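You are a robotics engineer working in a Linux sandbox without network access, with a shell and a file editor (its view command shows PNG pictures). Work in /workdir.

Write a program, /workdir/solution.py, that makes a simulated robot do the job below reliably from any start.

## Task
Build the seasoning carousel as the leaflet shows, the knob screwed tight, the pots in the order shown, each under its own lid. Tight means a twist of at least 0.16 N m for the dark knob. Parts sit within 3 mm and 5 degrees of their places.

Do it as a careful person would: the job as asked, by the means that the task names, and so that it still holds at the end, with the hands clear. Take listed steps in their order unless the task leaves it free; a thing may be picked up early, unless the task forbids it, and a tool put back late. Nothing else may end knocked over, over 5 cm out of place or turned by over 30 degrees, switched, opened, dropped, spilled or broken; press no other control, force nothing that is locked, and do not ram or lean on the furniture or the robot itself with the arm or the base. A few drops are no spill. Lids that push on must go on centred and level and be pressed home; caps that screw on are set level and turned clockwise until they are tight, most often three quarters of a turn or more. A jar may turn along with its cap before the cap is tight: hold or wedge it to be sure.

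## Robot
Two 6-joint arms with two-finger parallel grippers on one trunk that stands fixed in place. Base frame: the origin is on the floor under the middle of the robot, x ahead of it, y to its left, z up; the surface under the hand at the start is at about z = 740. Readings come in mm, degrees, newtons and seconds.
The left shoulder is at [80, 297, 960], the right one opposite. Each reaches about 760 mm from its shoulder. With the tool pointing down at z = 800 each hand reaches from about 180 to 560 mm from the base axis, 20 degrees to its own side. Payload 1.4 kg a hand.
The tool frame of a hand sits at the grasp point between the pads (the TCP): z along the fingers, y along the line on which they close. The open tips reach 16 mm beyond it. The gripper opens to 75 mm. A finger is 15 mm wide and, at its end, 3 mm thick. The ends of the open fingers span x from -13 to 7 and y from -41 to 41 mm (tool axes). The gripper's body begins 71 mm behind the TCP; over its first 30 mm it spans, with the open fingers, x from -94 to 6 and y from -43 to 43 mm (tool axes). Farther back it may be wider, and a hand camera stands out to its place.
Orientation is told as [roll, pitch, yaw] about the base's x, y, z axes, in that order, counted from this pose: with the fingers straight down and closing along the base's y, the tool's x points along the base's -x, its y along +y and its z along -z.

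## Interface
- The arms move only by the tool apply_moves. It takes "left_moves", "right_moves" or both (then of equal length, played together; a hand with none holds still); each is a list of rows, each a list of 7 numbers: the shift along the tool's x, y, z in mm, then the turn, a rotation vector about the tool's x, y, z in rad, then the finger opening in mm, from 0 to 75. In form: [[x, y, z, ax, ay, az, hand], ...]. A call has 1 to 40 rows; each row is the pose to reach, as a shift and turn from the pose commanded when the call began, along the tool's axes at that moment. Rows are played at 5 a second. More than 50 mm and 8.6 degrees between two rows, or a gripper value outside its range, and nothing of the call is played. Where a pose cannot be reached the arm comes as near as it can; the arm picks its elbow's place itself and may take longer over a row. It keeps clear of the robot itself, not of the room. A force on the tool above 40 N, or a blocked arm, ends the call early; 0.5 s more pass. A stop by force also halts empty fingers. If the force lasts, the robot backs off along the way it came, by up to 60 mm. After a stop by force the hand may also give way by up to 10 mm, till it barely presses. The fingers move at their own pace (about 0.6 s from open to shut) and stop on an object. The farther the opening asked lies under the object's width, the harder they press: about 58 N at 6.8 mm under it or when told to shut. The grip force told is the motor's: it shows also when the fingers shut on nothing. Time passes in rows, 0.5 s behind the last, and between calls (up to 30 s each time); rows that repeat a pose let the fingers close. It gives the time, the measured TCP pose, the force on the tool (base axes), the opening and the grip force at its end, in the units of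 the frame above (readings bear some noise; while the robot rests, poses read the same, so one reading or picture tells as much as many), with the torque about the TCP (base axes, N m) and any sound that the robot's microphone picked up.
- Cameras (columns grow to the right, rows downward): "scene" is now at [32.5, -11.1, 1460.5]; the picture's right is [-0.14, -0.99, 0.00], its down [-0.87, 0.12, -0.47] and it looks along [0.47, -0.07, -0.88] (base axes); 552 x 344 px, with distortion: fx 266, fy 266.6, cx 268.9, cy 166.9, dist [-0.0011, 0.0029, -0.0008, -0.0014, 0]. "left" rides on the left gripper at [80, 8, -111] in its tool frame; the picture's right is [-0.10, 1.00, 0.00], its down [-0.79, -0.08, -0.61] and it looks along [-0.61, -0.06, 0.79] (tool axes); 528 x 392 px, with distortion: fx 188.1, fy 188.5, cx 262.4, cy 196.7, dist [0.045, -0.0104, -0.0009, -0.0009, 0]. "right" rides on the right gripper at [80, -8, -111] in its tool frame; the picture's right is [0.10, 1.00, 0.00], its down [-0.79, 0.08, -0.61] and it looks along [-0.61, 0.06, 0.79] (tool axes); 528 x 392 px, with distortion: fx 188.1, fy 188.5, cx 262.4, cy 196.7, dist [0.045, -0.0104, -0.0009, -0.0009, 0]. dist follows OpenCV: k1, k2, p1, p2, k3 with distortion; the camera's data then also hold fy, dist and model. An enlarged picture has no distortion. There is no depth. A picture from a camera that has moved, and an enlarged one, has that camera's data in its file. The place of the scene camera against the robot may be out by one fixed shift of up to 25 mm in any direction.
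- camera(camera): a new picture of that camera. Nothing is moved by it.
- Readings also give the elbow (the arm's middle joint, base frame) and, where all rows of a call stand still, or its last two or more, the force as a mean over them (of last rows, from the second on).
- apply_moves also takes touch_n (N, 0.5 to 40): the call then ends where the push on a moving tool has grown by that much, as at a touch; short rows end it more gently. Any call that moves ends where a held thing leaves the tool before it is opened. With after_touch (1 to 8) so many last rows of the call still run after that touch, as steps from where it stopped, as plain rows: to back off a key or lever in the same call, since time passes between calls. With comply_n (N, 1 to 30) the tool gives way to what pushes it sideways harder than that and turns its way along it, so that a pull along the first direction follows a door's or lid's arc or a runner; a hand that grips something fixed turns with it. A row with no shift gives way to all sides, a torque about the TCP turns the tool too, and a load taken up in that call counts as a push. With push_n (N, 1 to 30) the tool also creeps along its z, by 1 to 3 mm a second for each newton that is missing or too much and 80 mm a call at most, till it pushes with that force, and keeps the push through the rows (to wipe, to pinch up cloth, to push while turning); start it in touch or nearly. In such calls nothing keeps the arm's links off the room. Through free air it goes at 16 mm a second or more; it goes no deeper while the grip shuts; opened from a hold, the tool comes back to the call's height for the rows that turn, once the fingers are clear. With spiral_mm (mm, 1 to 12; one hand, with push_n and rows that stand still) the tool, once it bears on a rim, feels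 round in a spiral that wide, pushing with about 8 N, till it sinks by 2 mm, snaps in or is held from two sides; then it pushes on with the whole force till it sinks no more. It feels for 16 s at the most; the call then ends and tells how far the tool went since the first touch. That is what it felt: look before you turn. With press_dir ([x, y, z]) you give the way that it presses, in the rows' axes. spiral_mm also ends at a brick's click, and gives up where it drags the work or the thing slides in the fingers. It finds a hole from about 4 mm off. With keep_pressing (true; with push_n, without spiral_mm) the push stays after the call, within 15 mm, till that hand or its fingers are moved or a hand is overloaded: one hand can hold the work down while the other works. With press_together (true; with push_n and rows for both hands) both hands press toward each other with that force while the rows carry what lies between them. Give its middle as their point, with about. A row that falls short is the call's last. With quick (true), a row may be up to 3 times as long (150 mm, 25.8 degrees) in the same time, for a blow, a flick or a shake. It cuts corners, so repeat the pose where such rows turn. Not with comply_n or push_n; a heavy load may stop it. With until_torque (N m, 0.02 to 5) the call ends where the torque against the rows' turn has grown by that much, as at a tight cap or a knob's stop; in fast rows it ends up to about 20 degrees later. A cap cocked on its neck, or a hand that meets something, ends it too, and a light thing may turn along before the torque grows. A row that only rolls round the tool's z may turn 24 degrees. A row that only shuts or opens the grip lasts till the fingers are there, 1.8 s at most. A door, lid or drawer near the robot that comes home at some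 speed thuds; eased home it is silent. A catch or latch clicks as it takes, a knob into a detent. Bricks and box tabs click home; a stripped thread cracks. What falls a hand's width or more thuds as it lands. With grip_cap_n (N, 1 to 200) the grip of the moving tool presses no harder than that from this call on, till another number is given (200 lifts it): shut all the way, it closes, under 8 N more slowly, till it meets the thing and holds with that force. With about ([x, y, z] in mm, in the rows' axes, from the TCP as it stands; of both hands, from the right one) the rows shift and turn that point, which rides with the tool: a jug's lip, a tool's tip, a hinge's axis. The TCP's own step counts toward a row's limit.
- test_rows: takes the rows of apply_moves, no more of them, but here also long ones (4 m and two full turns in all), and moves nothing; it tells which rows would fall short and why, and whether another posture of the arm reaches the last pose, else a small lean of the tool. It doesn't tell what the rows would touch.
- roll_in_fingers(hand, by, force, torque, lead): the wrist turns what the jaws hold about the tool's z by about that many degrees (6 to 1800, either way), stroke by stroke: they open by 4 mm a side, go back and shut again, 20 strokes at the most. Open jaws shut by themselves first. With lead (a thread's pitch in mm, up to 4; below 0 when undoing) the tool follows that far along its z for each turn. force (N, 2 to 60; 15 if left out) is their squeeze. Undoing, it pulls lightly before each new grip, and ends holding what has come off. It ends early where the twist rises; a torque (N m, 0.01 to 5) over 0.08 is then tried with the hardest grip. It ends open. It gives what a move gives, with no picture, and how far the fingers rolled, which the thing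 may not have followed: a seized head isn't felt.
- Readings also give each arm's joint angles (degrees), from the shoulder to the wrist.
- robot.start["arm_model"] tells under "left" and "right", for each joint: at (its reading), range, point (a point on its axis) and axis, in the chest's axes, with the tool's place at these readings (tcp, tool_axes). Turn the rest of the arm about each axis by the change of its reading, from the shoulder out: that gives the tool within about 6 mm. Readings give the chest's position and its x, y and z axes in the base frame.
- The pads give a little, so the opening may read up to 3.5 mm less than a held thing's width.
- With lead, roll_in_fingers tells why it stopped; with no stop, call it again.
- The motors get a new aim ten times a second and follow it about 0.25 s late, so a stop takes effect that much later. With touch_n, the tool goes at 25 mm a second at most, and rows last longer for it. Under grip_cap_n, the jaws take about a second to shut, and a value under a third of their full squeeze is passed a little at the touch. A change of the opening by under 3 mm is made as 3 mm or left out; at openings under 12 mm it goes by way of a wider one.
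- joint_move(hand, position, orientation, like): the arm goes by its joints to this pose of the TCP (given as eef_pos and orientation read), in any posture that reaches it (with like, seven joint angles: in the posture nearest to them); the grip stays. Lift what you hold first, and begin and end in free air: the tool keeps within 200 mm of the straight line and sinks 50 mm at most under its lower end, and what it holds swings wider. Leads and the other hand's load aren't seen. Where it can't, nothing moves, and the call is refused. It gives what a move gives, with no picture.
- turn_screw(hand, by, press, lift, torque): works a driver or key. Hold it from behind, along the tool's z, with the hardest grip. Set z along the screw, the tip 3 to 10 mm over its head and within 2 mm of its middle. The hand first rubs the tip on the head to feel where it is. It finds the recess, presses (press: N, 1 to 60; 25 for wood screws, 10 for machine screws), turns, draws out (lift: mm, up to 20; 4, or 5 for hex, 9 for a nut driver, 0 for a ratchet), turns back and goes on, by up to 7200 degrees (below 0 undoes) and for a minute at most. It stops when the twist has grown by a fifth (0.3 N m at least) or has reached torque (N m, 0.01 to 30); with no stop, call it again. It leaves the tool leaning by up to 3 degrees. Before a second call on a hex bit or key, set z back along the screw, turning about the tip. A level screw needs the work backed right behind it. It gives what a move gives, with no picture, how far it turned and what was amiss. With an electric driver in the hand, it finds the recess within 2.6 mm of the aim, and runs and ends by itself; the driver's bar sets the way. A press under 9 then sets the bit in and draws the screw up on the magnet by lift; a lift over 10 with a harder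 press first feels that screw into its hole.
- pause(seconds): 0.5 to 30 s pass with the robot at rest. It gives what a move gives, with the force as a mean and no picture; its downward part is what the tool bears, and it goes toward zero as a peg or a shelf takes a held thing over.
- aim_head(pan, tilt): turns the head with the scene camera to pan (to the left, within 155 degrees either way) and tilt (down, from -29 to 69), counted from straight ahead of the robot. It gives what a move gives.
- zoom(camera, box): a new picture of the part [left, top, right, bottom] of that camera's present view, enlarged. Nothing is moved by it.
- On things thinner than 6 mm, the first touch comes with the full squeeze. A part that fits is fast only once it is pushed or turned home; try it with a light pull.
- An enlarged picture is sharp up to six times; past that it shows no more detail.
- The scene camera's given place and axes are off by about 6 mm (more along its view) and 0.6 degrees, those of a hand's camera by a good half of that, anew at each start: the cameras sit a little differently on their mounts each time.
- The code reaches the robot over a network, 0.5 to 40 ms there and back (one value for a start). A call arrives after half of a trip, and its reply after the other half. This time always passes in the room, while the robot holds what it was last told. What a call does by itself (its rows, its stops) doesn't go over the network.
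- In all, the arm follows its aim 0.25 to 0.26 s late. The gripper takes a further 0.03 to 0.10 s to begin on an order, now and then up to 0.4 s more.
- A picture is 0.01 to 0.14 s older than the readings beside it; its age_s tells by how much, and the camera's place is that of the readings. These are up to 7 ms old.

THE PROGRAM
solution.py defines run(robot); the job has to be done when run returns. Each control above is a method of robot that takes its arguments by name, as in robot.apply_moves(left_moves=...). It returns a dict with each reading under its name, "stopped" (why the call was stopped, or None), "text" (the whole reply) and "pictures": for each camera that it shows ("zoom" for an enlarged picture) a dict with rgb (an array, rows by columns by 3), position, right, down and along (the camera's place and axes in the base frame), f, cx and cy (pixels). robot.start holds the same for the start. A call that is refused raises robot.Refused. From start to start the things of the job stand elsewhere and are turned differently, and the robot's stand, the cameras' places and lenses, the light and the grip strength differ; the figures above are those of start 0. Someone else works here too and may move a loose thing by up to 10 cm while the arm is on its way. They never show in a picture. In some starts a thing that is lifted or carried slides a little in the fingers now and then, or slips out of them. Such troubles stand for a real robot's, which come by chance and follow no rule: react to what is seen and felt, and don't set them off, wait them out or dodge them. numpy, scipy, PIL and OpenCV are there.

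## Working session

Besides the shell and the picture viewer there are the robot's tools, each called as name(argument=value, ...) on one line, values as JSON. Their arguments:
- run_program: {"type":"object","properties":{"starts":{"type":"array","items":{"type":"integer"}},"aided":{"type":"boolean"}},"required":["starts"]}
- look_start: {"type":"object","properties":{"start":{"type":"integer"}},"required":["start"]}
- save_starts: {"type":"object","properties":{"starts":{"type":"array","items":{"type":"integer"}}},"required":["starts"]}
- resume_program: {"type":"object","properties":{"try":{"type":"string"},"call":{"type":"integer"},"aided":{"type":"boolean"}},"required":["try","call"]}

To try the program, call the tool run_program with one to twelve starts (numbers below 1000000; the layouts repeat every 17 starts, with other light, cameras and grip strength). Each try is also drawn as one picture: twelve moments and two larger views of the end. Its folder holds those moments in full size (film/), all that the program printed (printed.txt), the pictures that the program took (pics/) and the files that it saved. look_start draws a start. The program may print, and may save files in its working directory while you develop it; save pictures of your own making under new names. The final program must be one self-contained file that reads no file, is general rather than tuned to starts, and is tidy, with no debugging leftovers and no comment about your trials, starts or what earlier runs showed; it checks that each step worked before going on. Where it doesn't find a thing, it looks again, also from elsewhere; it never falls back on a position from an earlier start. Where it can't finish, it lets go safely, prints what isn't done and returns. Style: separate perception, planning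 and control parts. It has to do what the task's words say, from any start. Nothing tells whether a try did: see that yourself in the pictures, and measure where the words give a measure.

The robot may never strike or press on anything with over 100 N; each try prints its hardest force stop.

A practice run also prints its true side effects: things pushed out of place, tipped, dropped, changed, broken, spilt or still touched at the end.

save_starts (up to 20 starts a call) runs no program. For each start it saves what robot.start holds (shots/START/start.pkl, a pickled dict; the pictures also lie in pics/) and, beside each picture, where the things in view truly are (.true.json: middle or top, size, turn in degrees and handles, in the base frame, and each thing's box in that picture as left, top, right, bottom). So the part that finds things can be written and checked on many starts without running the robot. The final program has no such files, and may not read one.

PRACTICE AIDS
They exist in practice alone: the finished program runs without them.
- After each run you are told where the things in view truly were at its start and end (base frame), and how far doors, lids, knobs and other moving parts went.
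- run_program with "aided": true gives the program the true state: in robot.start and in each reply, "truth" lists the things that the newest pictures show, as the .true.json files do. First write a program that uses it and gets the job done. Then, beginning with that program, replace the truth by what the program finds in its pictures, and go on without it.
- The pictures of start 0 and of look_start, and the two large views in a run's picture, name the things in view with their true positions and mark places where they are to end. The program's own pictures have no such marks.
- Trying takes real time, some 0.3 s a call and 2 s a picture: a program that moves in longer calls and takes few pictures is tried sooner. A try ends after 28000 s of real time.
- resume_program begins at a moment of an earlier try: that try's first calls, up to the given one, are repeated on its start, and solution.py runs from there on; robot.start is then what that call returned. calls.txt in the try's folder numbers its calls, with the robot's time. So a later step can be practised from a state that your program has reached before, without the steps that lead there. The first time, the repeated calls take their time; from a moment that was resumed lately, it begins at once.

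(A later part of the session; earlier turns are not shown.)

```bash
cd /workdir && sed -n 800,1230p solution.py
```

```text
    steps = np.arange(-7, 7.1, 0.5)
    shifts = np.stack(np.meshgrid(steps, steps, [0.0]), -1)[:, :, 0]
    spots = glint + shifts[:, :, None] + np.vstack([(0, 0), ring(4.5, 16)]) @ view.camera.pose[:3, :2].T
    brightness = view.sample(view.image, view.pixels(spots)).sum(axis=-1) + 10
    shine = cv2.GaussianBlur(brightness[..., 0], (0, 0), 2) / np.percentile(brightness[..., 1:], 70, axis=-1)
    shine = cv2.GaussianBlur(shine, (0, 0), 2)
    ball.local = shifted(ball.local, shifts.reshape(-1, 3)[shine.argmax()])
    return shine.max()


def resting_spread(body, sideways, turn=0.05):
    """The covariance, along its own axes, of a loose thing: it can slide and turn, and lean if it is perched."""
    own, give = np.kron(np.eye(2), body.pose[:3, :3].T), 3.0 * body.perched
    lean = give / body.shape.radius
    return own @ np.diag(np.square([max(sideways, give)] * 2 + [give, lean, lean, turn])) @ own.T


def grip_spread(part, scale):
    """The covariance of a held part's pose: it can slide and swing between the pads."""
    pads = apply(inverse(part.local), PAD_MIDDLE)
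    lever = np.block([[np.eye(3), np.cross(np.eye(3), pads)], [np.zeros((3, 3)), np.eye(3)]])
    own = lever @ np.kron(np.eye(2), part.local[:3, :3].T)
    swing = 0.0 if part.shape.sphere else DEG
    spread = own @ np.diag(np.square([2, 0.4, 2, 0.6 * swing, 2.5 * swing, 0.6 * swing])) @ own.T
    spread[5, 5] += (2 * swing) ** 2
    return spread * scale ** 2


def support_spreads(seat):
    """The things under a seat, and how far they may be from where they are thought to be."""
    return {body: [0.3, 0.3, 0.2, 0.1 * DEG, 0.1 * DEG, 2 * DEG * (body.kind in ("cage", "platter"))]
            for body in seat.lineage()[1:]}


HUES = {"red": 5.0, "yellow": 47.0, "green": 137.0, "blue": 218.0}


class Look:
    """The colours within a part's outline: hue in degrees, saturation, and brightness against the table.

    Yellow counts for less than the other hues, since shiny parts mirror the gold platter.
    """

    def __init__(self, pixels):
        hue, saturation, brightness = pixels.T
        saturation = saturation * (brightness > 0.12)
        nearest = np.abs(wrap(hue[:, None] - list(HUES.values()), 360)).argmin(axis=1)
        counts = np.bincount(nearest[saturation > 0.3], minlength=len(HUES))
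        self.colour = max(zip(counts * [0.35 if name == "yellow" else 1 for name in HUES], HUES))[1]
        self.coloured = (saturation > 0.4).mean()
        self.brightness = np.median(brightness)

    def suits(self, kind):
        return {"pot": self.brightness > 0.35 and self.coloured > 0.02,
                "lid": self.brightness > 0.35 and self.coloured > 0.5,
                "bush": self.brightness > 0.3 and self.coloured > 0.4 and self.colour == "yellow",
                "knob": self.brightness < 0.55,
                "ball": self.brightness > 0.2 and self.coloured < 0.45}[kind]


class Palette:
    """A view's colours, with the light's cast taken out by way of the table's known tint."""

    def __init__(self, view):
        self.view = view
        spots = np.stack(np.meshgrid(np.arange(250, 800, 15), np.arange(-450, 450, 15), [TABLE]), -1)
        pixels = view.pixels(spots.reshape(-1, 3))
        table = np.median(view.sample(view.image, pixels[view.shows(pixels)]), axis=0)
        balanced = (view.image + 3) / (table + 3) * np.array([0.86, 1.0, 0.86], np.float32)
        self.hsv = cv2.cvtColor(balanced, cv2.COLOR_RGB2HSV)

    def look(self, body, others):
        points, _ = visible_outline(self.view, body, others, 2.0)
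        inside = np.zeros(self.hsv.shape[:2], np.uint8)
        if len(points) > 2:
            cv2.fillConvexPoly(inside, cv2.convexHull(np.round(self.view.pixels(points)).astype(np.int32)), 1)
        inside = cv2.erode(inside, np.ones((3, 3), np.uint8)) > 0
        return Look(self.hsv[inside]) if inside.any() else None

    def end_for_end(self, part):
        """Whether a pot or knob points the other way than is thought, by the colour of the end that shows.

        A pot is grey inside and tinted at its foot, and the knob has a brass disc on its top.
        """
        shape, eye = part.shape, apply(inverse(part.pose), self.view.camera.position)
        facing = unit(eye - UP * shape.height / 2)[2]
        end = np.c_[ring(0.35 * shape.radius, 12), np.full(12, shape.height * (facing > 0))]
        pixels = self.view.pixels(apply(part.pose, end))
        _, saturation, brightness = np.median(self.view.sample(self.hsv, pixels), axis=0)
        top = saturation < 0.21 or brightness < 0.38 if part.kind == "pot" else saturation > 0.45 and brightness > 0.42
        return part.kind in ("pot", "knob") and abs(facing) > 0.12 and top != (facing > 0)

    def mask(self, colour):
        hue, saturation, brightness = np.moveaxis(self.hsv, -1, 0)
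        near = np.abs(wrap(hue - HUES[colour], 360)) < (20 if colour == "red" else 35)
        return (near & (saturation > 0.35) & (brightness > 0.12)).astype(np.uint8)

    def blobs(self, colour):
        """Middles (as complex numbers, with up in the picture upward) and radii of the patches of one colour."""
        mask = cv2.morphologyEx(self.mask(colour), cv2.MORPH_CLOSE, np.ones((3, 3), np.uint8))
        _, _, stats, middles = cv2.connectedComponentsWithStats(mask)
        return [(complex(x, -y), np.sqrt(area / np.pi)) for (x, y), area in zip(middles[1:], stats[1:, 4]) if area > 40]


def read_leaflet(view):
    """The direction from the spindle to each colour's pot, as the leaflet's view from above shows it.

    There the red, green and blue pots are three corners of a square, and yellow takes the fourth.
    They stand on a round gold platter with bare paper about it.
    """
    palette, names = Palette(view), ("red", "green", "blue")
    gold = palette.mask("yellow").astype(np.float32)

    def gold_share(middle, a, b):
        around = middle + ring(1, 48) @ (a, b)
        return view.sample(gold, np.c_[around.real, -around.imag]).mean()
    best, order = 0.3, None
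    for trio in itertools.product(*map(palette.blobs, names)):
        spots, radii = (np.array(column) for column in zip(*trio))
        for corner in range(3):
            a, b = spots[corner - 1] - spots[corner], spots[corner - 2] - spots[corner]
            side, middle = (abs(a) + abs(b)) / 2 + 1e-6, spots[corner] + (a + b) / 2
            misfit = min(abs(a - 1j * b), abs(a + 1j * b)) / side + np.abs(radii / side - 0.26).max()
            if misfit < best and gold_share(middle, a, b) > 0.75 and gold_share(middle, 1.3 * a, 1.3 * b) < 0.15:
                rays = np.append(spots, spots[corner] + a + b) - middle
                best, order = misfit, dict(zip(names + ("yellow",), np.angle(rays) - np.pi / 2))
    return order


SEAT_HEIGHTS = {"bush": 12.0, "cage": 17.0, "ball": -5.0, "platter": 32.0, "knob": 66.8, "pot": 6.0, "lid": 35.6}
THREAD = 7.7  # how far over its seat the knob rests before it is screwed down


def seat_on(parent, kind, spot=(0.0, 0.0)):
    return Body(upright((*spot, SEAT_HEIGHTS[kind] + THREAD * (kind == "knob"))), parent, kind=kind)


class World:
    """What is known of the things on the table, in a frame whose floor is the table's top.

    Its ground is the outline of all the places where things were seen to lie.
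    """

    def __init__(self):
        def part(kind, name=None, colour=None):
            return Body(None, name=name or kind, kind=kind, colour=colour)
        self.platter, self.base, self.cage, self.tray = map(part, ("platter", "base", "cage", "tray"))
        self.pots = {colour: part("pot", f"{colour} pot", colour) for colour in HUES}
        self.lids = {colour: part("lid", f"{colour} lid", colour) for colour in HUES}
        self.bush, self.knob = part("bush"), part("knob")
        self.balls = [part("ball", f"ball {k + 1}") for k in range(len(HOLES))]
        self.all = [self.platter, self.base, self.cage, self.tray, *self.pots.values(), *self.lids.values(),
                    self.bush, self.knob, *self.balls]
        self.clear()

    def clear(self):
        self.ground = np.zeros((0, 1, 2), np.float32)
        for body in self.all:
            body.parent = body.local = None

    @property
    def things(self):
        return [body for body in self.all if body.local is not None]

    @property
    def missing(self):
        return [body for body in self.all if body.local is None]

    @property
    def loose(self):
        return [body for body in self.things if body.parent is None and body is not self.base]

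    def stack(self, body):
        """A body and all that rides on it."""
        return [other for other in self.things if body in other.lineage()]

    def forget(self, body):
        for other in self.stack(body):
            other.parent = other.local = None

    def free_play(self, body):
        """The spread of the cage or the platter that a body is or rides on: these spin freely on the bush."""
        return {other: [0, 0, 0, 0, 0, 2 * DEG] for other in body.lineage()
                if other.parent is self.base and other.kind in ("cage", "platter")}

    def settle(self, view, camera_spread, sideways, reaches):
        """Sets a camera and the things that can move right by a view."""
        loose = {body: resting_spread(body, sideways, 0.08) for body in self.things if body.parent is None}
        for body in (self.cage, self.platter):
            loose.update(self.free_play(body))
        return Fit([view], self.things, {view.camera: camera_spread, **loose}, reaches=reaches)

    def find_missing(self, view, camera_spread, sideways=1.0, upset=True):
        """Looks for the missing things, the large ones first, as these set the camera right."""
        finder = Finder(view, self.things)
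        for kind, group in itertools.groupby(self.missing, key=lambda body: body.kind):
            if finder.find(list(group), upset) and SHAPES[kind].radius > 30:
                self.settle(view, camera_spread, sideways, (9, 6, 4, 3, 2))
                finder = Finder(view, self.things)
        self.settle(view, camera_spread, sideways, (3, 2, 2))
        places = np.array([body.position[None, :2] for body in self.things], np.float32).reshape(-1, 1, 2)
        self.ground = cv2.convexHull(np.vstack([self.ground, places])) if len(places) else self.ground

    def count_balls(self, view):
        """Takes those of the cage's holes as filled that show a ball's glint."""
        spare = [ball for ball in self.balls if ball.parent is self.cage or ball.local is None]
        for ball in spare:
            self.forget(ball)
        for hole in HOLES:
            if spare and centre_on_glint(view, seat_on(self.cage, "ball", hole)) > GLINT:
                ball = spare.pop(0)
                ball.parent, ball.local = self.cage, seat_on(self.cage, "ball", hole).local

    def track_base(self, view):
        """Finds how far the base has slid, and the cage and the platter have spun on it."""
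        def agreement():
            for body in (self.cage, self.platter):
                if body.parent is self.base:
                    search_spin([view], body, self.things)
            loose = {self.base: resting_spread(self.base, 1.5)}
            return Fit([view], self.stack(self.base), loose, self.things, (3, 2)).agreement()
        if agreement() <= 0.7:
            places = {body: body.local for body in self.stack(self.base)}
            search_shift([view], self.base, self.things)
            if agreement() < 0.6:
                for body, local in places.items():
                    body.local = local

    def verify(self, view, camera_spread, seated):
        """Forgets the loose things, and those of some seated ones, that a view of the whole table doesn't bear out."""
        self.track_base(view)
        fit, palette = self.settle(view, camera_spread, 1.0, (12, 8, 5, 3, 2)), Palette(view)
        gone = [body for body in self.loose if fit.samples.get(body, 0) >= 10 and fit.agreement(body) < 0.45]
        for body in seated:
            if body.parent and body.kind != "ball":
                home, loose = body.local, {body: [0.7, 0.7, 0.7, DEG, DEG, DEG]}
                fitted = functools.partial(Fit, [view], [body, body.parent], loose, self.things, (3, 2, 2))
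                fit = fit_with_search(fitted, self.things, body)
                look = body.shape.radius < 30 and palette.look(body, self.things)
                if fit.agreement(body) < 0.45 or look and not look.suits(body.kind):
                    gone.append(body)
                elif tilt_of(body.pose) > 5 * DEG:
                    body.attach(None)
                else:
                    body.local = home
        for body in gone:
            self.forget(body)
        if self.cage.parent is self.base and self.platter in self.things and not self.platter.perched:
            self.count_balls(view)


# =====================================================================================
# Perception: where the hands truly are, and things that have slipped, spun or been pushed
# =====================================================================================

class ArmModel:
    """Where a hand truly is for given joint readings, learnt from what its camera sees.

    A Kalman filter over the joints' offsets, gains and sag under weight, the place of the
    arm's foot, a fixed error of the tool, and a last bit that holds near one posture only.
    """

    OFFSET, GAIN, SAG, FOOT, TOOL, NEAR = (slice(k, k + 6) for k in range(0, 36, 6))
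    SPREAD = np.r_[[3 * DEG] * 6, [0.01] * 6, np.array([0, 0.2, 0.2, 0.5, 0.5, 0.5]) * DEG,
                   [12.0] * 3, [1 * DEG] * 3, [1.0] * 3, [0.4 * DEG] * 3, [0.8] * 3, [0.12 * DEG] * 3]
    MIDDLE = np.radians([15, 30, 85, 45, 90, 0])
    YAW_PLAY = 0.15 * DEG

    def __init__(self, kinematics):
        self.kinematics = kinematics
        self.state, self.covariance = np.zeros(36), np.diag(self.SPREAD ** 2)
        self.last, self.load = self.MIDDLE, 0.0

    def torques(self, joints, own=1.0):
        """The weight's torque about each joint in N m, from the load and rough masses of the arm's own links."""
        points, axes = self.kinematics.skeleton(joints)
        tool = self.kinematics.forward(joints)
        shoulder, elbow, pitch, swing = (points[..., k, :] for k in (1, 2, 3, 4))
        gripper, pads = tool[..., :3, :] @ (-44, 0, -90, 1), tool[..., :3, 3]
        torques = np.zeros(joints.shape)
        for centre, mass, joint in (((shoulder + elbow) / 2, 1.4 * own, 1), ((elbow + pitch) / 2, own, 2),
                                    (pitch, 0.45 * own, 2), (swing, 0.4 * own, 3),
                                    (gripper, 0.7 * own, 5), (pads, self.load, 5)):
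            about = (axes * np.cross(centre[..., None, :] - points, -UP)).sum(axis=-1)
            torques[..., :joint + 1] += mass * 9.81e-3 * about[..., :joint + 1]
        return torques

    def _bend(self, joints):
        state = self.state
        return state[self.OFFSET] + state[self.GAIN] * (joints - self.MIDDLE) + state[self.SAG] * self.torques(joints)

    def _ends(self):
        hub = pose(self.kinematics.points[0])
        return (nudged(hub, self.state[self.FOOT]) @ inverse(hub),
                nudged(np.eye(4), self.state[self.TOOL] + self.state[self.NEAR]))

    def tool(self, joints):
        foot, tip = self._ends()
        return foot @ self.kinematics.forward(joints + self._bend(joints)) @ tip

    def skeleton(self, joints):
        return apply(self._ends()[0], self.kinematics.skeleton(joints + self._bend(joints))[0])

    def joints(self, tool):
        """The readings at which the hand truly has a pose, and how far they are from any end of travel."""
        foot, tip = self._ends()
        true = self.kinematics.solve(inverse(foot) @ tool @ inverse(tip))
        joints = true - self._bend(true - self._bend(true - self.state[self.OFFSET]))
        return joints, np.minimum(self.kinematics.slack(joints), self.kinematics.slack(true) + 2 * DEG)

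    def _sensitivity(self, joints):
        """How the tool moves, along its own axes, with each of the filter's values."""
        true = joints + self._bend(joints)
        tool = self.kinematics.forward(true)
        own = np.kron(np.eye(2), tool[:3, :3].T)
        by_joint = own @ self.kinematics.jacobian(true)
        by_foot = own @ np.block([[np.eye(3), np.cross(np.eye(3), tool[:3, 3] - self.kinematics.points[0]).T],
                                  [np.zeros((3, 3)), np.eye(3)]])
        return np.hstack([by_joint, by_joint * (joints - self.MIDDLE), by_joint * self.torques(joints), by_foot,
                          np.eye(6), np.eye(6)])

    def _fade(self, joints):
        """The filter after a move from the last look's posture, which leaves less of what held there."""
        keep = np.ones(36)
        keep[self.NEAR] = 0.9 * np.exp(-np.linalg.norm(joints - self.last) / 0.4)
        covariance = self.covariance * np.outer(keep, keep) + np.diag((1 - keep ** 2) * self.SPREAD ** 2)
        if abs(joints[0] - self.last[0]) > 0.05 * DEG:
            play = self._sensitivity(joints)[:, 0] * self.YAW_PLAY
            covariance[self.NEAR, self.NEAR] += np.outer(play, play)
        return self.state * keep, covariance

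    def spread(self, joints):
        """The covariance of the tool's pose at a posture."""
        sensitivity = self._sensitivity(joints)
        return sensitivity @ self._fade(joints)[1] @ sensitivity.T

    def loosen(self):
        """Allows for a hand that is much farther from its expected place than it should be."""
        self.covariance[self.NEAR, self.NEAR] += np.diag(np.square([5.0] * 3 + [1.2 * DEG] * 3))

    def arrive(self, joints):
        self.state, self.covariance = self._fade(joints)
        self.last = joints

    def learn(self, joints, tool, spread):
        """Takes over the tool's pose and its covariance, as fitted with this model's own as the prior."""
        sensitivity = self._sensitivity(joints)
        before = sensitivity @ self.covariance @ sensitivity.T
        gain = self.covariance @ sensitivity.T @ np.linalg.inv(before)
        for _ in range(3):
            self.state = self.state + gain @ twist_between(self.tool(joints), tool)
        self.covariance = self.covariance - gain @ (before - spread) @ gain.T


def calibrate_mount(view, tool, opening):
    """Sets a hand camera's place against its own fingers; tells whether their edges were found."""
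    fingers = [Body(pose((0, side * opening / 2, 0)), tool) for side in (-1, 1)]
    for side, finger in zip((-1, 1), fingers):
        finger.shape = Shape(lines=FINGER_EDGES * [1, side, 1])
    points, directions = (np.vstack(part) for part in zip(*(visible_outline(view, f, []) for f in fingers)))
    eye, across = view.camera.pose, np.arange(-9, 9.1, 0.75)
    shifts = np.array(list(itertools.product(across, across, np.arange(-15, 15.1, 3))))
    motions = np.tile(np.eye(4), (len(shifts), 1, 1))
    motions[:, :3, 3] = -shifts @ eye[:3, :3].T
    before = view.camera.local
    view.camera.local = before @ pose(shifts[edge_scores(view, points, directions, motions).argmax()])
    found = Fit([view], fingers, {view.camera: [4, 4, 6] + [0.2 * DEG] * 3}, []).agreement() > 0.65
    if not found:
        view.camera.local = before
    return found


def search_turn(view, bodies, span):
    """The turn about the camera, by up to a span, that best lays the bodies' edges on the picture's."""
    points, directions = (np.vstack(part) for part in zip(*(visible_outline(view, body, [], 8.0) for body in bodies)))
    if len(points) < 30:
        return np.eye(4)
    some = np.linspace(0, len(points) - 1, 200).astype(int)
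    eye, best = view.camera.pose, np.zeros(3)
    for reach, steps in ((span, np.array([0.8, 0.8, 2.0]) * DEG), (1.2 * DEG, np.array([0.3, 0.3, 0.6]) * DEG)):
        turns = best + np.array(list(itertools.product(*(np.arange(-reach, reach + 1e-6, step) for step in steps))))
        motions = np.array([eye @ pose(axes=rotation(turn)) @ inverse(eye) for turn in turns])
        k = edge_scores(view, points[some], directions[some], motions).argmax()
        best = turns[k]
    return inverse(motions[k])


def search_motions(views, body, things, motions, sizes):
    """Moves a body, with all that it carries, by a motion that fits the pictures clearly better than those of size 1.

    Tells whether there was one.
    """
    riders, totals, count = [other for other in things if body in other.lineage()], 0.0, 0
    for view in views:
        points, directions = (np.vstack(part) for part in zip(*(visible_outline(view, one, things) for one in riders)))
        if len(points):
            some = slice(None, None, len(points) * len(motions) // 3_000_000 + 1)
            totals = totals + len(points) * edge_scores(view, points[some], directions[some], motions)
            count += len(points)
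    scores = totals / max(count, 1) - 0.02 * np.sqrt(sizes)
    better = count > 12 and scores.max() > scores[sizes <= 1].max() + 0.05
    if better:
        body.local = body.local @ inverse(body.pose) @ motions[scores.argmax()] @ body.pose
    return better


def search_spin(views, body, things):
    """Finds how far the cage or the platter has spun on the bush."""
    turns = np.linspace(-0.5, 0.5, 61) * body.shape.period
    motions = np.array([turned(np.eye(4), UP * turn, body.position) for turn in turns])
    return search_motions(views, body, things, motions, np.abs(turns) / (3 * DEG))


def search_shift(views, body, things):
    """Finds how far a thing was pushed over the table."""
    steps = np.arange(-130.0, 131.0, 2.0)
    shifts = np.array(list(itertools.product(steps, steps, [0.0])))
    return search_motions(views, body, things, np.array([pose(s) for s in shifts]), np.linalg.norm(shifts, axis=1) / 3)


def search_slip(views, part, things):
    """Finds how far a held part has slid down and swung between the pads."""
    tool, size, steps = part.parent.pose, max(part.shape.radius, part.shape.height), np.arange(-14.0, 15.0)
    shifts = np.array(list(itertools.product(steps, [0.0], steps))) @ tool[:3, :3].T
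    shifts = shifts[np.linalg.norm(shifts[:, :2], axis=1) < 3 - 0.4 * shifts[:, 2]]
    swings = np.zeros(1) if part.shape.sphere else steps[::2] / size
    turns = np.array([turned(np.eye(4), swing * tool[:3, 1], apply(tool, PAD_MIDDLE)) for swing in swings])
    motions = (np.array([pose(shift) for shift in shifts])[:, None] @ turns).reshape(-1, 4, 4)
    sizes = np.hypot(np.linalg.norm(shifts, axis=1)[:, None], swings * size).ravel() / 2.5
    places = motions @ part.pose
    tips = ((apply(tool, FINGER[[0, 2]])[:, None] - places[:, :3, 3]) * places[:, :3, 2]).sum(axis=-1).min(axis=0)
```

```bash
cd /workdir && sed -n 1230,1660p solution.py
```

```text
    tips = ((apply(tool, FINGER[[0, 2]])[:, None] - places[:, :3, 3]) * places[:, :3, 2]).sum(axis=-1).min(axis=0)
    pinched = (tips < part.shape.height - 2) | (sizes <= 1)
    return search_motions(views, part, things, motions[pinched], sizes[pinched])


def search_cocking(views, part, things):
    """Finds how a pot or a lid leans that has one side up on the rim of its seat."""
    motions, sizes = [np.eye(4)], [0.0]
    for tilt, (x, y) in itertools.product(np.arange(6, 31, 4) * DEG, ring(1, 18)):
        high = np.array([x, y, 0.0])
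        tilted = turned(np.eye(4), tilt * np.cross(high, UP), part.position + 7 * UP - 21 * high)
        for out, up in itertools.product(np.arange(-2, 11, 1.5), np.arange(-4.5, 3.1, 1.5)):
            motions.append(shifted(tilted, out * high + up * UP))
            sizes.append(tilt / (3 * DEG))
    return search_motions(views, part, things, np.array(motions), np.array(sizes))


def search_lean(view, part, things):
    """Finds how a part leans that was taken to lie flat, but has one side up on something."""
    radius, middle = part.shape.radius, apply(part.pose, UP * part.shape.height / 2)
    sight = view.camera.position - middle
    steps = np.arange(-3, 4) * (1.2 + radius / 45)
    spins = np.array([-3, 0, 3]) * DEG if part.shape.period else [0.0]
    motions, sizes = [np.eye(4)], [0.0]
    for tilt, (x, y), spin in itertools.product(np.arange(5, 26, 5) * DEG, ring(1, 12), spins):
        tilted = turned(np.eye(4), (tilt * x, tilt * y, spin), middle)
        tilted = shifted(tilted, sight / sight[2] * radius * np.sin(tilt))
        motions += [shifted(tilted, (*shift, 0)) for shift in itertools.product(steps, steps)]
        sizes += [tilt / (3 * DEG)] * len(steps) ** 2
    return search_motions([view], part, things, np.array(motions), np.array(sizes))


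def fit_with_search(fitted, things, part):
    """Makes a fit, and tries whether a part has slipped in the fingers or sits cocked on its seat.

    That is taken only if its edges then agree clearly better.
    """
    fit = fitted()
    seated = part in fit.loose and part.parent in things
    if part not in fit.loose or part.parent is None or seated and part.kind not in ("pot", "lid"):
        return fit
    places = {body: body.local for body in fit.loose}
    part.local = fit.start[fit.loose.index(part)]
    if (search_cocking if seated else search_slip)(fit.views, part, things):
        found = part.local
        fit.undo()
        part.local = found
        other = fitted()
        if other.votes(part, part.parent) > fit.votes(part, part.parent) + 6 + 0.03 * fit.samples.get(part, 0):
            return other
    for body, local in places.items():
        body.local = local
    return fit


# =====================================================================================
# Planning: which hand takes a part, how it holds it, and by which way it goes
# =====================================================================================

# width between the pads; height of the fingertips over the part's foot, as a rule and for a hand that leans far out;
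# height over its seat at which it enters; how far off its middle may be there; and its mass in kg
Handling = collections.namedtuple("Handling", "width tip high entry tolerance mass")
HANDLING = {
    "bush": Handling(20.0, 33.0, 43.0, 73.0, 1.0, 0.12),
    "cage": Handling(32.0, 9.5, 12.0, 48.0, 0.8, 0.11),
    "ball": Handling(20.0, 2.0, 4.5, 12.0, 1.5, 0.03),
    "platter": Handling(42.0, 12.0, 17.0, 33.0, 0.8, 0.35),
    "knob": Handling(29.0, 12.0, 21.0, 11.0, 0.8, 0.04),
    "pot": Handling(45.0, 22.0, 31.0, 6.5, 0.9, 0.06),
    "lid": Handling(15.0, 16.3, 18.0, 6.5, 1.0, 0.02),
}
PLATFORM = (182.0, 470.0, 853.0)  # the front, half width and top of the space that the robot's own body takes
FLOOR = TABLE + 34  # a hand on its way stays over small things that may have been moved since they were seen
MIDDLE = np.array([380.0, 0.0, TABLE])  # both hands reach this well
FINGER_ROOM = 9.0
DIP = 9 * DEG  # a lid goes in with its far edge dipped
BRIM = 8.0  # the height of a lid's brim
TOPPLING = 65 * DEG  # let go at this tilt, a lid falls on its foot
SHORT = {"lid": 2.5, "knob": 1.8}  # how far short of its seat a part begins to go in: a soft arm gives way outward
AZIMUTHS = np.arange(-180, 180, 10) * DEG
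LEANS = np.arange(-12, 70, 3) * DEG
AXES = np.array([[leaning(azimuth, lean) for lean in LEANS] for azimuth in AZIMUTHS])
# A ball may also be taken with the hand rolled, which lifts the camera off the table and reaches farther.
ROLLED = np.hstack([AXES[:, LEANS > 52 * DEG] @ rotation(UP * roll * DEG) for roll in (-36, -28, 28, 36)])
# A fallen part may be pinched across its axis from any side; these are along its own axes.
ALL_ROUND = np.array([[leaning(azimuth, lean * DEG) for lean in range(-180, 180, 3)] for azimuth in AZIMUTHS])

# A hand, the tool's axes with which it picks the part and those with which it sets it down, and where.
Move = collections.namedtuple("Move", "cost arm part pick put seat")


def grasp_poses(kind, position, axes):
    """Tool poses with given axes (any array of them) that pinch a part standing at a position.

    A hand that leans far out pinches higher and with the ends of its pads, to keep its camera off the table.
    """
    sine, slope, cosine = -axes[..., 2, 0], np.abs(axes[..., 2, 1]), -axes[..., 2, 2]
    handling, far = HANDLING[kind], np.clip((np.arcsin(np.hypot(sine, slope)) - 42 * DEG) / (12 * DEG), 0, 1)
    pinched, along = 8 - 2.5 * far, 1.5 * sine + 1.5 * far
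    depth = np.minimum(16 - (pinched - (7 - along) * np.abs(sine) - slope * handling.width / 2) / cosine, 13)
    height = handling.tip + far * (handling.high - handling.tip) + pinched
    tools = np.tile(np.eye(4), axes.shape[:-2] + (1, 1))
    tools[..., :3, :3] = axes
    tools[..., :3, 3] = (position + UP * height[..., None] - axes[..., 0] * along[..., None]
                         - axes[..., 2] * depth[..., None])
    return tools


def turning_grasps(part, axes):
    """Tool poses with given axes that pinch a part however it lies: near its top if they come from that side."""
    axis, half = part.pose[:3, 2], part.shape.height / 2
    height = half + (half - 7) * np.clip(-2 * axes[..., 2] @ axis, 0, 1)
    if part.kind == "lid":
        height = np.full_like(height, BRIM)
    tools = np.tile(np.eye(4), axes.shape[:-2] + (1, 1))
    tools[..., :3, :3] = axes
    tools[..., :3, 3] = part.position + axis * height[..., None] - 11 * axes[..., 2]
    return tools


def picking_poses(part, axes):
    """Tool poses with given axes that take a part; if it stands askew, they lean with it."""
    if part.fallen:
        return turning_grasps(part, axes)
    askew = turned(np.eye(4), np.cross(UP, part.pose[:3, 2]), part.position)
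    return askew @ grasp_poses(part.kind, part.position, axes)


def width_of(part):
    """The width between the pads that hold a part; an upturned lid is taken across its brim."""
    return 2 * part.shape.radius if part.kind == "lid" and part.fallen else HANDLING[part.kind].width


def between_pads(place):
    """A part's pose in the tool's frame once the jaws have centred it and set it square to them."""
    axis = place[:3, 2]
    middle = place[:3, 3] + axis * ((PAD_MIDDLE - place[:3, 3]) @ axis)
    return turned(shifted(place, (0, -middle[1], 0)), np.cross(axis, axis * (1, 0, 1)), middle * (1, 0, 1))


def opening_for(part, axes):
    """How wide the jaws open to take a part: less if they slope, as one finger then comes near the table."""
    return round(width_of(part) + 2 * FINGER_ROOM * (1 - np.abs(axes[..., 2, 1]).max()))


def placing_pose(part, seat, axes):
    """The tool pose, with axes near the given ones, at which a held part stands level on a seat."""
    tool, shape = pose(axes=axes), part.shape
    if not shape.sphere:
        axis = seat.pose[:3, 2] if seat.fallen else UP
        tool = turned(tool, np.cross((tool @ part.local)[:3, 2], axis), np.zeros(3))
    if part.kind == "platter" and seat.parent:
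        tool = turned(tool, UP * wrap(yaw_of(seat.pose) - yaw_of(tool @ part.local), shape.period), np.zeros(3))
    return shifted(tool, seat.position + UP * shape.sphere - apply(tool @ part.local, UP * shape.sphere))


def dips(seat):
    return seat.kind == "lid" and seat.parent is not None


def entering_pose(part, seat, axes):
    """The placing pose as a part begins to go in."""
    tool = placing_pose(part, seat, axes)
    jaws = tool[:3, 1]
    if dips(seat):
        tool = shifted(turned(tool, DIP * jaws, seat.position), 3 * UP)
    return shifted(tool, SHORT.get(seat.kind, 0.0) * np.cross(UP, jaws)) if seat.parent else tool


@functools.lru_cache(maxsize=None)
def hand_cloud(hand, opening, spacing):
    """Points all over the hand, along the tool's axes."""
    pieces = hand_pieces(hand, opening)
    points = np.vstack([np.linspace(a, b, int(np.linalg.norm(a - b) / spacing) + 2)
                        for piece in pieces for a, b in itertools.combinations(piece, 2)])
    return np.vstack(pieces + [points[np.unique(np.round(points / spacing), axis=0, return_index=True)[1]]])


def clearance(hand, opening, tools, things):
    """For each tool pose, the room round the hand as a share of the room that it should have."""
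    cloud = hand_cloud(hand, opening, 9.0)
    wanted = np.clip(5 + 0.07 * (16 - cloud[:, 2]), 5, 12)
    points = cloud @ tools[:, :3, :3].transpose(0, 2, 1) + tools[:, None, :3, 3]
    points[..., 2] += 5 * (cloud[:, 2] > 0)
    which, index = np.nonzero(points[..., 2] < TABLE + 115)
    points = points[which, index]
    room = points[:, 2] - TABLE
    for body in things:
        place, reach = body.pose, max(body.shape.radius, body.shape.height) + 15
        x, y = place[:2, 3]
        near = np.flatnonzero((np.abs(points[:, 0] - x) < reach) & (np.abs(points[:, 1] - y) < reach))
        if len(near):
            room[near] = np.minimum(room[near], body.shape.distance(apply(inverse(place), points[near])))
    result = np.ones(len(tools))
    np.minimum.at(result, which, room / wanted[index])
    return result


def platform_lift(arm, cloud, joints, margin):
    """How far the hand must rise, at each of some postures, to keep a margin from the robot's own platform."""
    tools = arm.kinematics.forward(joints)
    x, y, z = np.moveaxis(cloud @ tools[:, :3, :3].transpose(0, 2, 1) + tools[:, None, :3, 3], -1, 0)
    over = (x < PLATFORM[0] + margin) & (np.abs(y) < PLATFORM[1] + margin)
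    return np.maximum((PLATFORM[2] + margin - z) * over, 0).max(axis=1, initial=0)


def shortfall(value, wanted):
    return np.maximum(1 - value / wanted, 0) ** 2


def pose_costs(arm, part, tools, things, rise, care):
    """How awkward each tool pose is, with a straight rise above it; infinite where it can't be had.

    Care weighs the want of precision in an arm that is stretched out.
    """
    joints, slack = arm.model.joints(tools)
    above = tools.copy()
    above[..., 2, 3] += rise
    risen, risen_slack = arm.model.joints(above)
    slack = np.minimum(slack, risen_slack + 3 * DEG)
    able = slack > 3 * DEG
    opening, room = opening_for(part, tools), np.zeros(able.shape)
    near = able & (tools[..., 0, 3] < PLATFORM[0] + 220)
    cramped = np.zeros(able.shape)
    for margin in (4, 10, 18):
        cramped[near] += platform_lift(arm, hand_cloud(arm.hand, opening, 14.0), joints[near], margin) > 0
    able &= cramped < 3
    room[able] = clearance(arm.hand, opening, tools[able], things)
    bend = np.minimum(arm.kinematics.bend(joints), arm.kinematics.bend(risen))
    lean = np.arcsin(-tools[..., 2, 0])
    costs = (4 * shortfall(slack, 25 * DEG) + 16 * care * shortfall(bend, 48 * DEG) + 25 * shortfall(bend, 30 * DEG)
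             + 12 * shortfall(room, 1) + cramped ** 2
             + ((lean - 15 * DEG) / (45 * DEG)) ** 2 + 0.3 * (joints[..., 5] / (90 * DEG)) ** 2)
    return np.where(able & (room > 0.15), costs, np.inf)


def cheapest(moves):
    return min((move for move in moves if np.isfinite(move.cost)), key=lambda move: move.cost, default=None)


class Planner:
    """Chooses among hands, grasps and stops on the way, for the things as they stand now."""

    RELAY = 3.0

    def __init__(self, arms, world, things=None):
        self.arms, self.world, self.things, self.tables = arms, world, things or world.things, {}
        self.carousel = Body(world.base.pose, kind="carousel")

    def _pick_costs(self, arm, part):
        def costs_of(axes):
            return pose_costs(arm, part, picking_poses(part, axes), self.things, 50.0, 0.3)
        costs = costs_of(AXES)
        if part.shape.sphere and costs.min() > self.RELAY:
            return np.hstack([AXES, ROLLED]), np.hstack([costs, costs_of(ROLLED)])
        return AXES, costs

    def _put_costs(self, arm, part, seat):
        axes, things = AXES, [body for body in self.things if body is not part] + [seat]
        if part.kind == "platter":
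            axes = rotation(UP * (yaw_of(seat.pose) - yaw_of(part.pose))) @ axes
        tools = grasp_poses(part.kind, seat.position + UP * release_height(part.kind, seat), axes)
        costs = pose_costs(arm, part, tools, things, 50 + entry_height(seat), 2.5 if seat.parent else 0.3)
        if dips(seat):
            steps = round(DIP / (LEANS[1] - LEANS[0]))
            costs = np.maximum(costs, np.pad(costs, ((0, 0), (steps, 0)), constant_values=np.inf)[:, :-steps])
        return axes, costs

    def _turning_costs(self, arm, part, spot):
        axes, things = spot.pose[:3, :3] @ ALL_ROUND, [body for body in self.things if body is not part] + [spot]
        from_above = (axes[..., 2, 2] < -0.3) & (np.abs(axes[..., 2, 1]) < 0.53)
        costs = np.full(from_above.shape, np.inf)
        costs[from_above] = pose_costs(arm, part, turning_grasps(spot, axes[from_above]), things, 50.0, 0.3)
        return axes, costs

    def _costs(self, arm, part, spot):
        """The tool's axes and their costs, by azimuth and lean, for holding a part where it is or on a seat."""
        if (arm, spot) not in self.tables:
            self.tables[arm, spot] = (self._turning_costs(arm, part, spot) if part.fallen else
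                                      self._pick_costs(arm, part) if spot is part else self._put_costs(arm, part, spot))
        return self.tables[arm, spot]

    def _direct(self, arm, part, start, seat):
        (pick_axes, pick), (put_axes, put) = self._costs(arm, part, start), self._costs(arm, part, seat)
        if part.shape.sphere:
            a, b = (np.unravel_index(costs.argmin(), costs.shape) for costs in (pick, put))
            return Move(pick[a] + put[b], arm, part, pick_axes[a], put_axes[b], seat)
        total = pick[:, None] + put[None]
        if part.kind == "platter" and seat.parent and start.parent is None:
            total[np.abs(wrap(AZIMUTHS[:, None] - AZIMUTHS, part.shape.period)) > DEG] = np.inf
        a, b, lean = np.unravel_index(total.argmin(), total.shape)
        return Move(total[a, b, lean], arm, part, pick_axes[a, lean], put_axes[b, lean], seat)

    def _best(self, part, start, seat):
        return min((self._direct(arm, part, start, seat) for arm in self.arms), key=lambda move: move.cost)

    def _ease(self, part, spot=None):
        """The cost of the best grasp of a part, where it is or on another spot."""
        return min(self._costs(arm, part, spot or part)[1].min() for arm in self.arms)

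    def free_spots(self, part, near, count):
        """Roomy places for a part where the table is known to be, near a point and apart from one another."""
        grid = itertools.product(np.arange(230.0 + part.shape.radius, 700, 15), np.arange(-600.0, 601, 15))
        spots = np.array([(*spot, TABLE) for spot in grid if cv2.pointPolygonTest(self.world.ground, spot, False) > 0])
        room = np.min([np.linalg.norm(spots[:, :2] - body.position[:2], axis=1) - body.shape.radius
                       for body in [*self.things, self.carousel] if body is not part], axis=0) - part.shape.radius
        costs = np.where(room > 15, np.linalg.norm(spots - near, axis=1) + 3 * np.maximum(55 - room, 0), np.inf)
        chosen = []
        while len(chosen) < count and np.isfinite(costs.min()):
            spot = spots[costs.argmin()]
            chosen.append(Body(upright(spot, yaw_of(part.pose)), kind=part.kind))
            costs[np.linalg.norm(spots - spot, axis=1) < 60] = np.inf
        return chosen

    def _by_way_of(self, part, stops, seats):
        """The best first move of two that bring a part to one of some seats, with the cost of both."""
        def onward(stop):
            return min((self._best(part, stop, seat).cost for seat in seats), default=np.inf) + self.RELAY
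        moves = [self._best(part, part, stop) for stop in stops]
        return [move._replace(cost=move.cost + onward(move.seat)) for move in moves if np.isfinite(move.cost)]

    def next_move(self, parts, seats):
        """The best move that brings one of some like parts to one of some seats, or else nearer to it."""
        moves = [self._best(part, part, seat) for part in parts for seat in seats]
        if min(move.cost for move in moves) > self.RELAY:
            part = min(parts, key=self._ease)
            moves += self._by_way_of(part, self.free_spots(part, MIDDLE, 5), seats)
        return cheapest(moves)

    def righting(self, part):
        """The best move that stands a fallen part up on the table, or else lays it so that the next one can."""
        def tilted(tilt):
            return [Body(lying(part.shape, spot.position, heading, tilt), kind=part.kind)
                    for spot in spots[::2] for heading in AZIMUTHS[::3]]
        spots = [spot for y in (-200, 0, 200) for spot in self.free_spots(part, MIDDLE + (0, y, 0), 2)]
        seats = tilted(TOPPLING) if part.kind == "lid" else spots
        move = cheapest(self._best(part, part, seat) for seat in seats)
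        if move and move.cost < self.RELAY:
            return move
        return cheapest([move] * bool(move) + self._by_way_of(part, tilted(FALLEN[part.kind]), seats))

    def clearing(self, parts):
        """A move that takes one of some parts away from where the finished carousel would shut it in, if need be."""
        for part in parts:
            if np.linalg.norm(part.position - self.carousel.position) < 300:
                later = Planner(self.arms, self.world, [part, self.carousel])
                loss = later._ease(part) - Planner(self.arms, self.world, [part])._ease(part)
                if loss > self.RELAY / 2:
                    moves = [self._best(part, part, spot) for spot in self.free_spots(part, MIDDLE, 8)]
                    move = min(moves, key=lambda move: move.cost + 2 * later._ease(part, move.seat), default=None)
                    if move and move.cost < later._ease(part) + 1:
                        return move
        return None

    def set_aside(self, move):
        """The move that sets a held part down on the table instead, with the grip that the hand has."""
        arm, part, moves = move.arm, move.part, []
        if part.fallen or move.seat.fallen:
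            return move
        lean = np.abs(np.sin(LEANS) + move.put[2, 0]).argmin()
        for spot in self.free_spots(part, np.array([450.0, 200.0 * arm.side, TABLE]), 12):
            axes, costs = (table[:, lean] for table in self._costs(arm, part, spot))
            moves.append(move._replace(cost=costs.min(), put=axes[costs.argmin()], seat=spot))
        return min(moves, key=lambda option: option.cost, default=move)

    def stroke(self, part):
        """The best hand for turning a part clockwise where it stands, and the tool's axes along one stroke."""
        options = []
        for arm, count in itertools.product(self.arms, range(4, 15)):
            axes, costs = self._costs(arm, part, part)
            worst = np.max([np.roll(costs, k, axis=0) for k in range(count + 1)], axis=0)
            first, lean = np.unravel_index(worst.argmin(), worst.shape)
            sweep = [rotation(-UP * angle) @ axes[first, lean] for angle in np.arange(10 * count + 1, step=5) * DEG]
            options.append((worst.min() + 15 / count, arm, np.array(sweep)))
        cost, arm, sweep = min(options, key=lambda option: option[0])
        return (arm, sweep) if np.isfinite(cost) else None


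def entry_height(seat):
    """How far over a seat its part first meets the rim or the spindle that guides it."""
    return HANDLING[seat.kind].entry if seat.parent else 0.0


def release_height(kind, seat):
    """How far over its seat a part is let go: the fingers can't follow a ball into the cage."""
    return 11.5 if kind == "ball" and seat.parent is not None and seat.parent.kind == "cage" else 0.0


def route(arm, goal, things, side, over):
    """Tool poses from the hand's present one to a goal: up, across just clear of all things, and down.

    It keeps a margin to their sides and one over their tops, which grows where the arm is stretched and less exact.
    It rises early and sinks late where the reach allows.
    """
    start, hub = arm.tool.pose, arm.kinematics.points[0]
    shares = np.linspace(0, 1, int(np.linalg.norm(goal[:3, 3] - start[:3, 3]) / 12) + 10)
    places = start[:3, 3] + shares[:, None] * (goal[:3, 3] - start[:3, 3])
    rays = places[:, :2] - hub[:2]
    radii, bearings = np.linalg.norm(rays, axis=1), np.arctan2(rays[:, 1], rays[:, 0])
    nearest = np.interp(shares, (0, 1), np.minimum(radii[[0, -1]], 300))
    places[:, :2] = hub[:2] + unit(rays) * np.maximum(radii, nearest)[:, None]
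    ends = [upright((0, 0, 0), -bearings[k]) @ pose(axes=end[:3, :3]) for k, end in ((0, start), (-1, goal))]
    tools = np.array([upright(place, bearing) @ blend(*ends, share)
                      for place, bearing, share in zip(places, bearings, shares)])
    cloud = hand_cloud(arm.hand, 10 * np.ceil(max(arm.opening, arm.grip) / 10), 25.0)
    if arm.held:
        radius = arm.held.shape.radius
        disc = np.vstack([ring(r, int(r / 3) + 6) for r in np.arange(radius, 0, -18)])
        cloud = np.vstack([cloud, apply(arm.held.local, np.c_[disc, np.zeros(len(disc))])])
    points = (cloud @ tools[:, :3, :3].transpose(0, 2, 1) + tools[:, None, :3, 3]).reshape(-1, 3)
    ground = np.full(len(points), FLOOR)
    for body in things:
        if body is not arm.held:
            ground = np.maximum(ground, body.summit(points, side))
    lifts = (ground + over - points[:, 2]).reshape(len(tools), -1).max(axis=1) + 0.12 * np.maximum(radii - 520, 0)
    least = places[:, 2] + np.maximum(lifts, platform_lift(arm, cloud, arm.model.joints(tools)[0], 15))
    along = np.r_[0, np.cumsum(np.linalg.norm(np.diff(places[:, :2], axis=0), axis=1) + 1.0)]
    apart = np.abs(along[:, None] - along)
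    heights = (least - 1.2 * apart).max(axis=1)
    tools[:, 2, 3] = np.maximum(heights, (places[:, 2] + lifts - 0.15 * apart).max(axis=1))
    heights = np.where(arm.model.joints(tools)[1] > 2 * DEG, tools[:, 2, 3], heights)
    tools[:, 2, 3] = np.minimum(np.maximum.accumulate(heights), np.maximum.accumulate(heights[::-1])[::-1])
    return np.vstack([straight(start, tools[0]), tools, straight(tools[-1], goal)])


def straight(start, goal):
    count = int(np.linalg.norm(goal[:3, 3] - start[:3, 3]) / 8) + 2
    return np.array([blend(start, goal, share) for share in np.linspace(0, 1, count)])


# =====================================================================================
```

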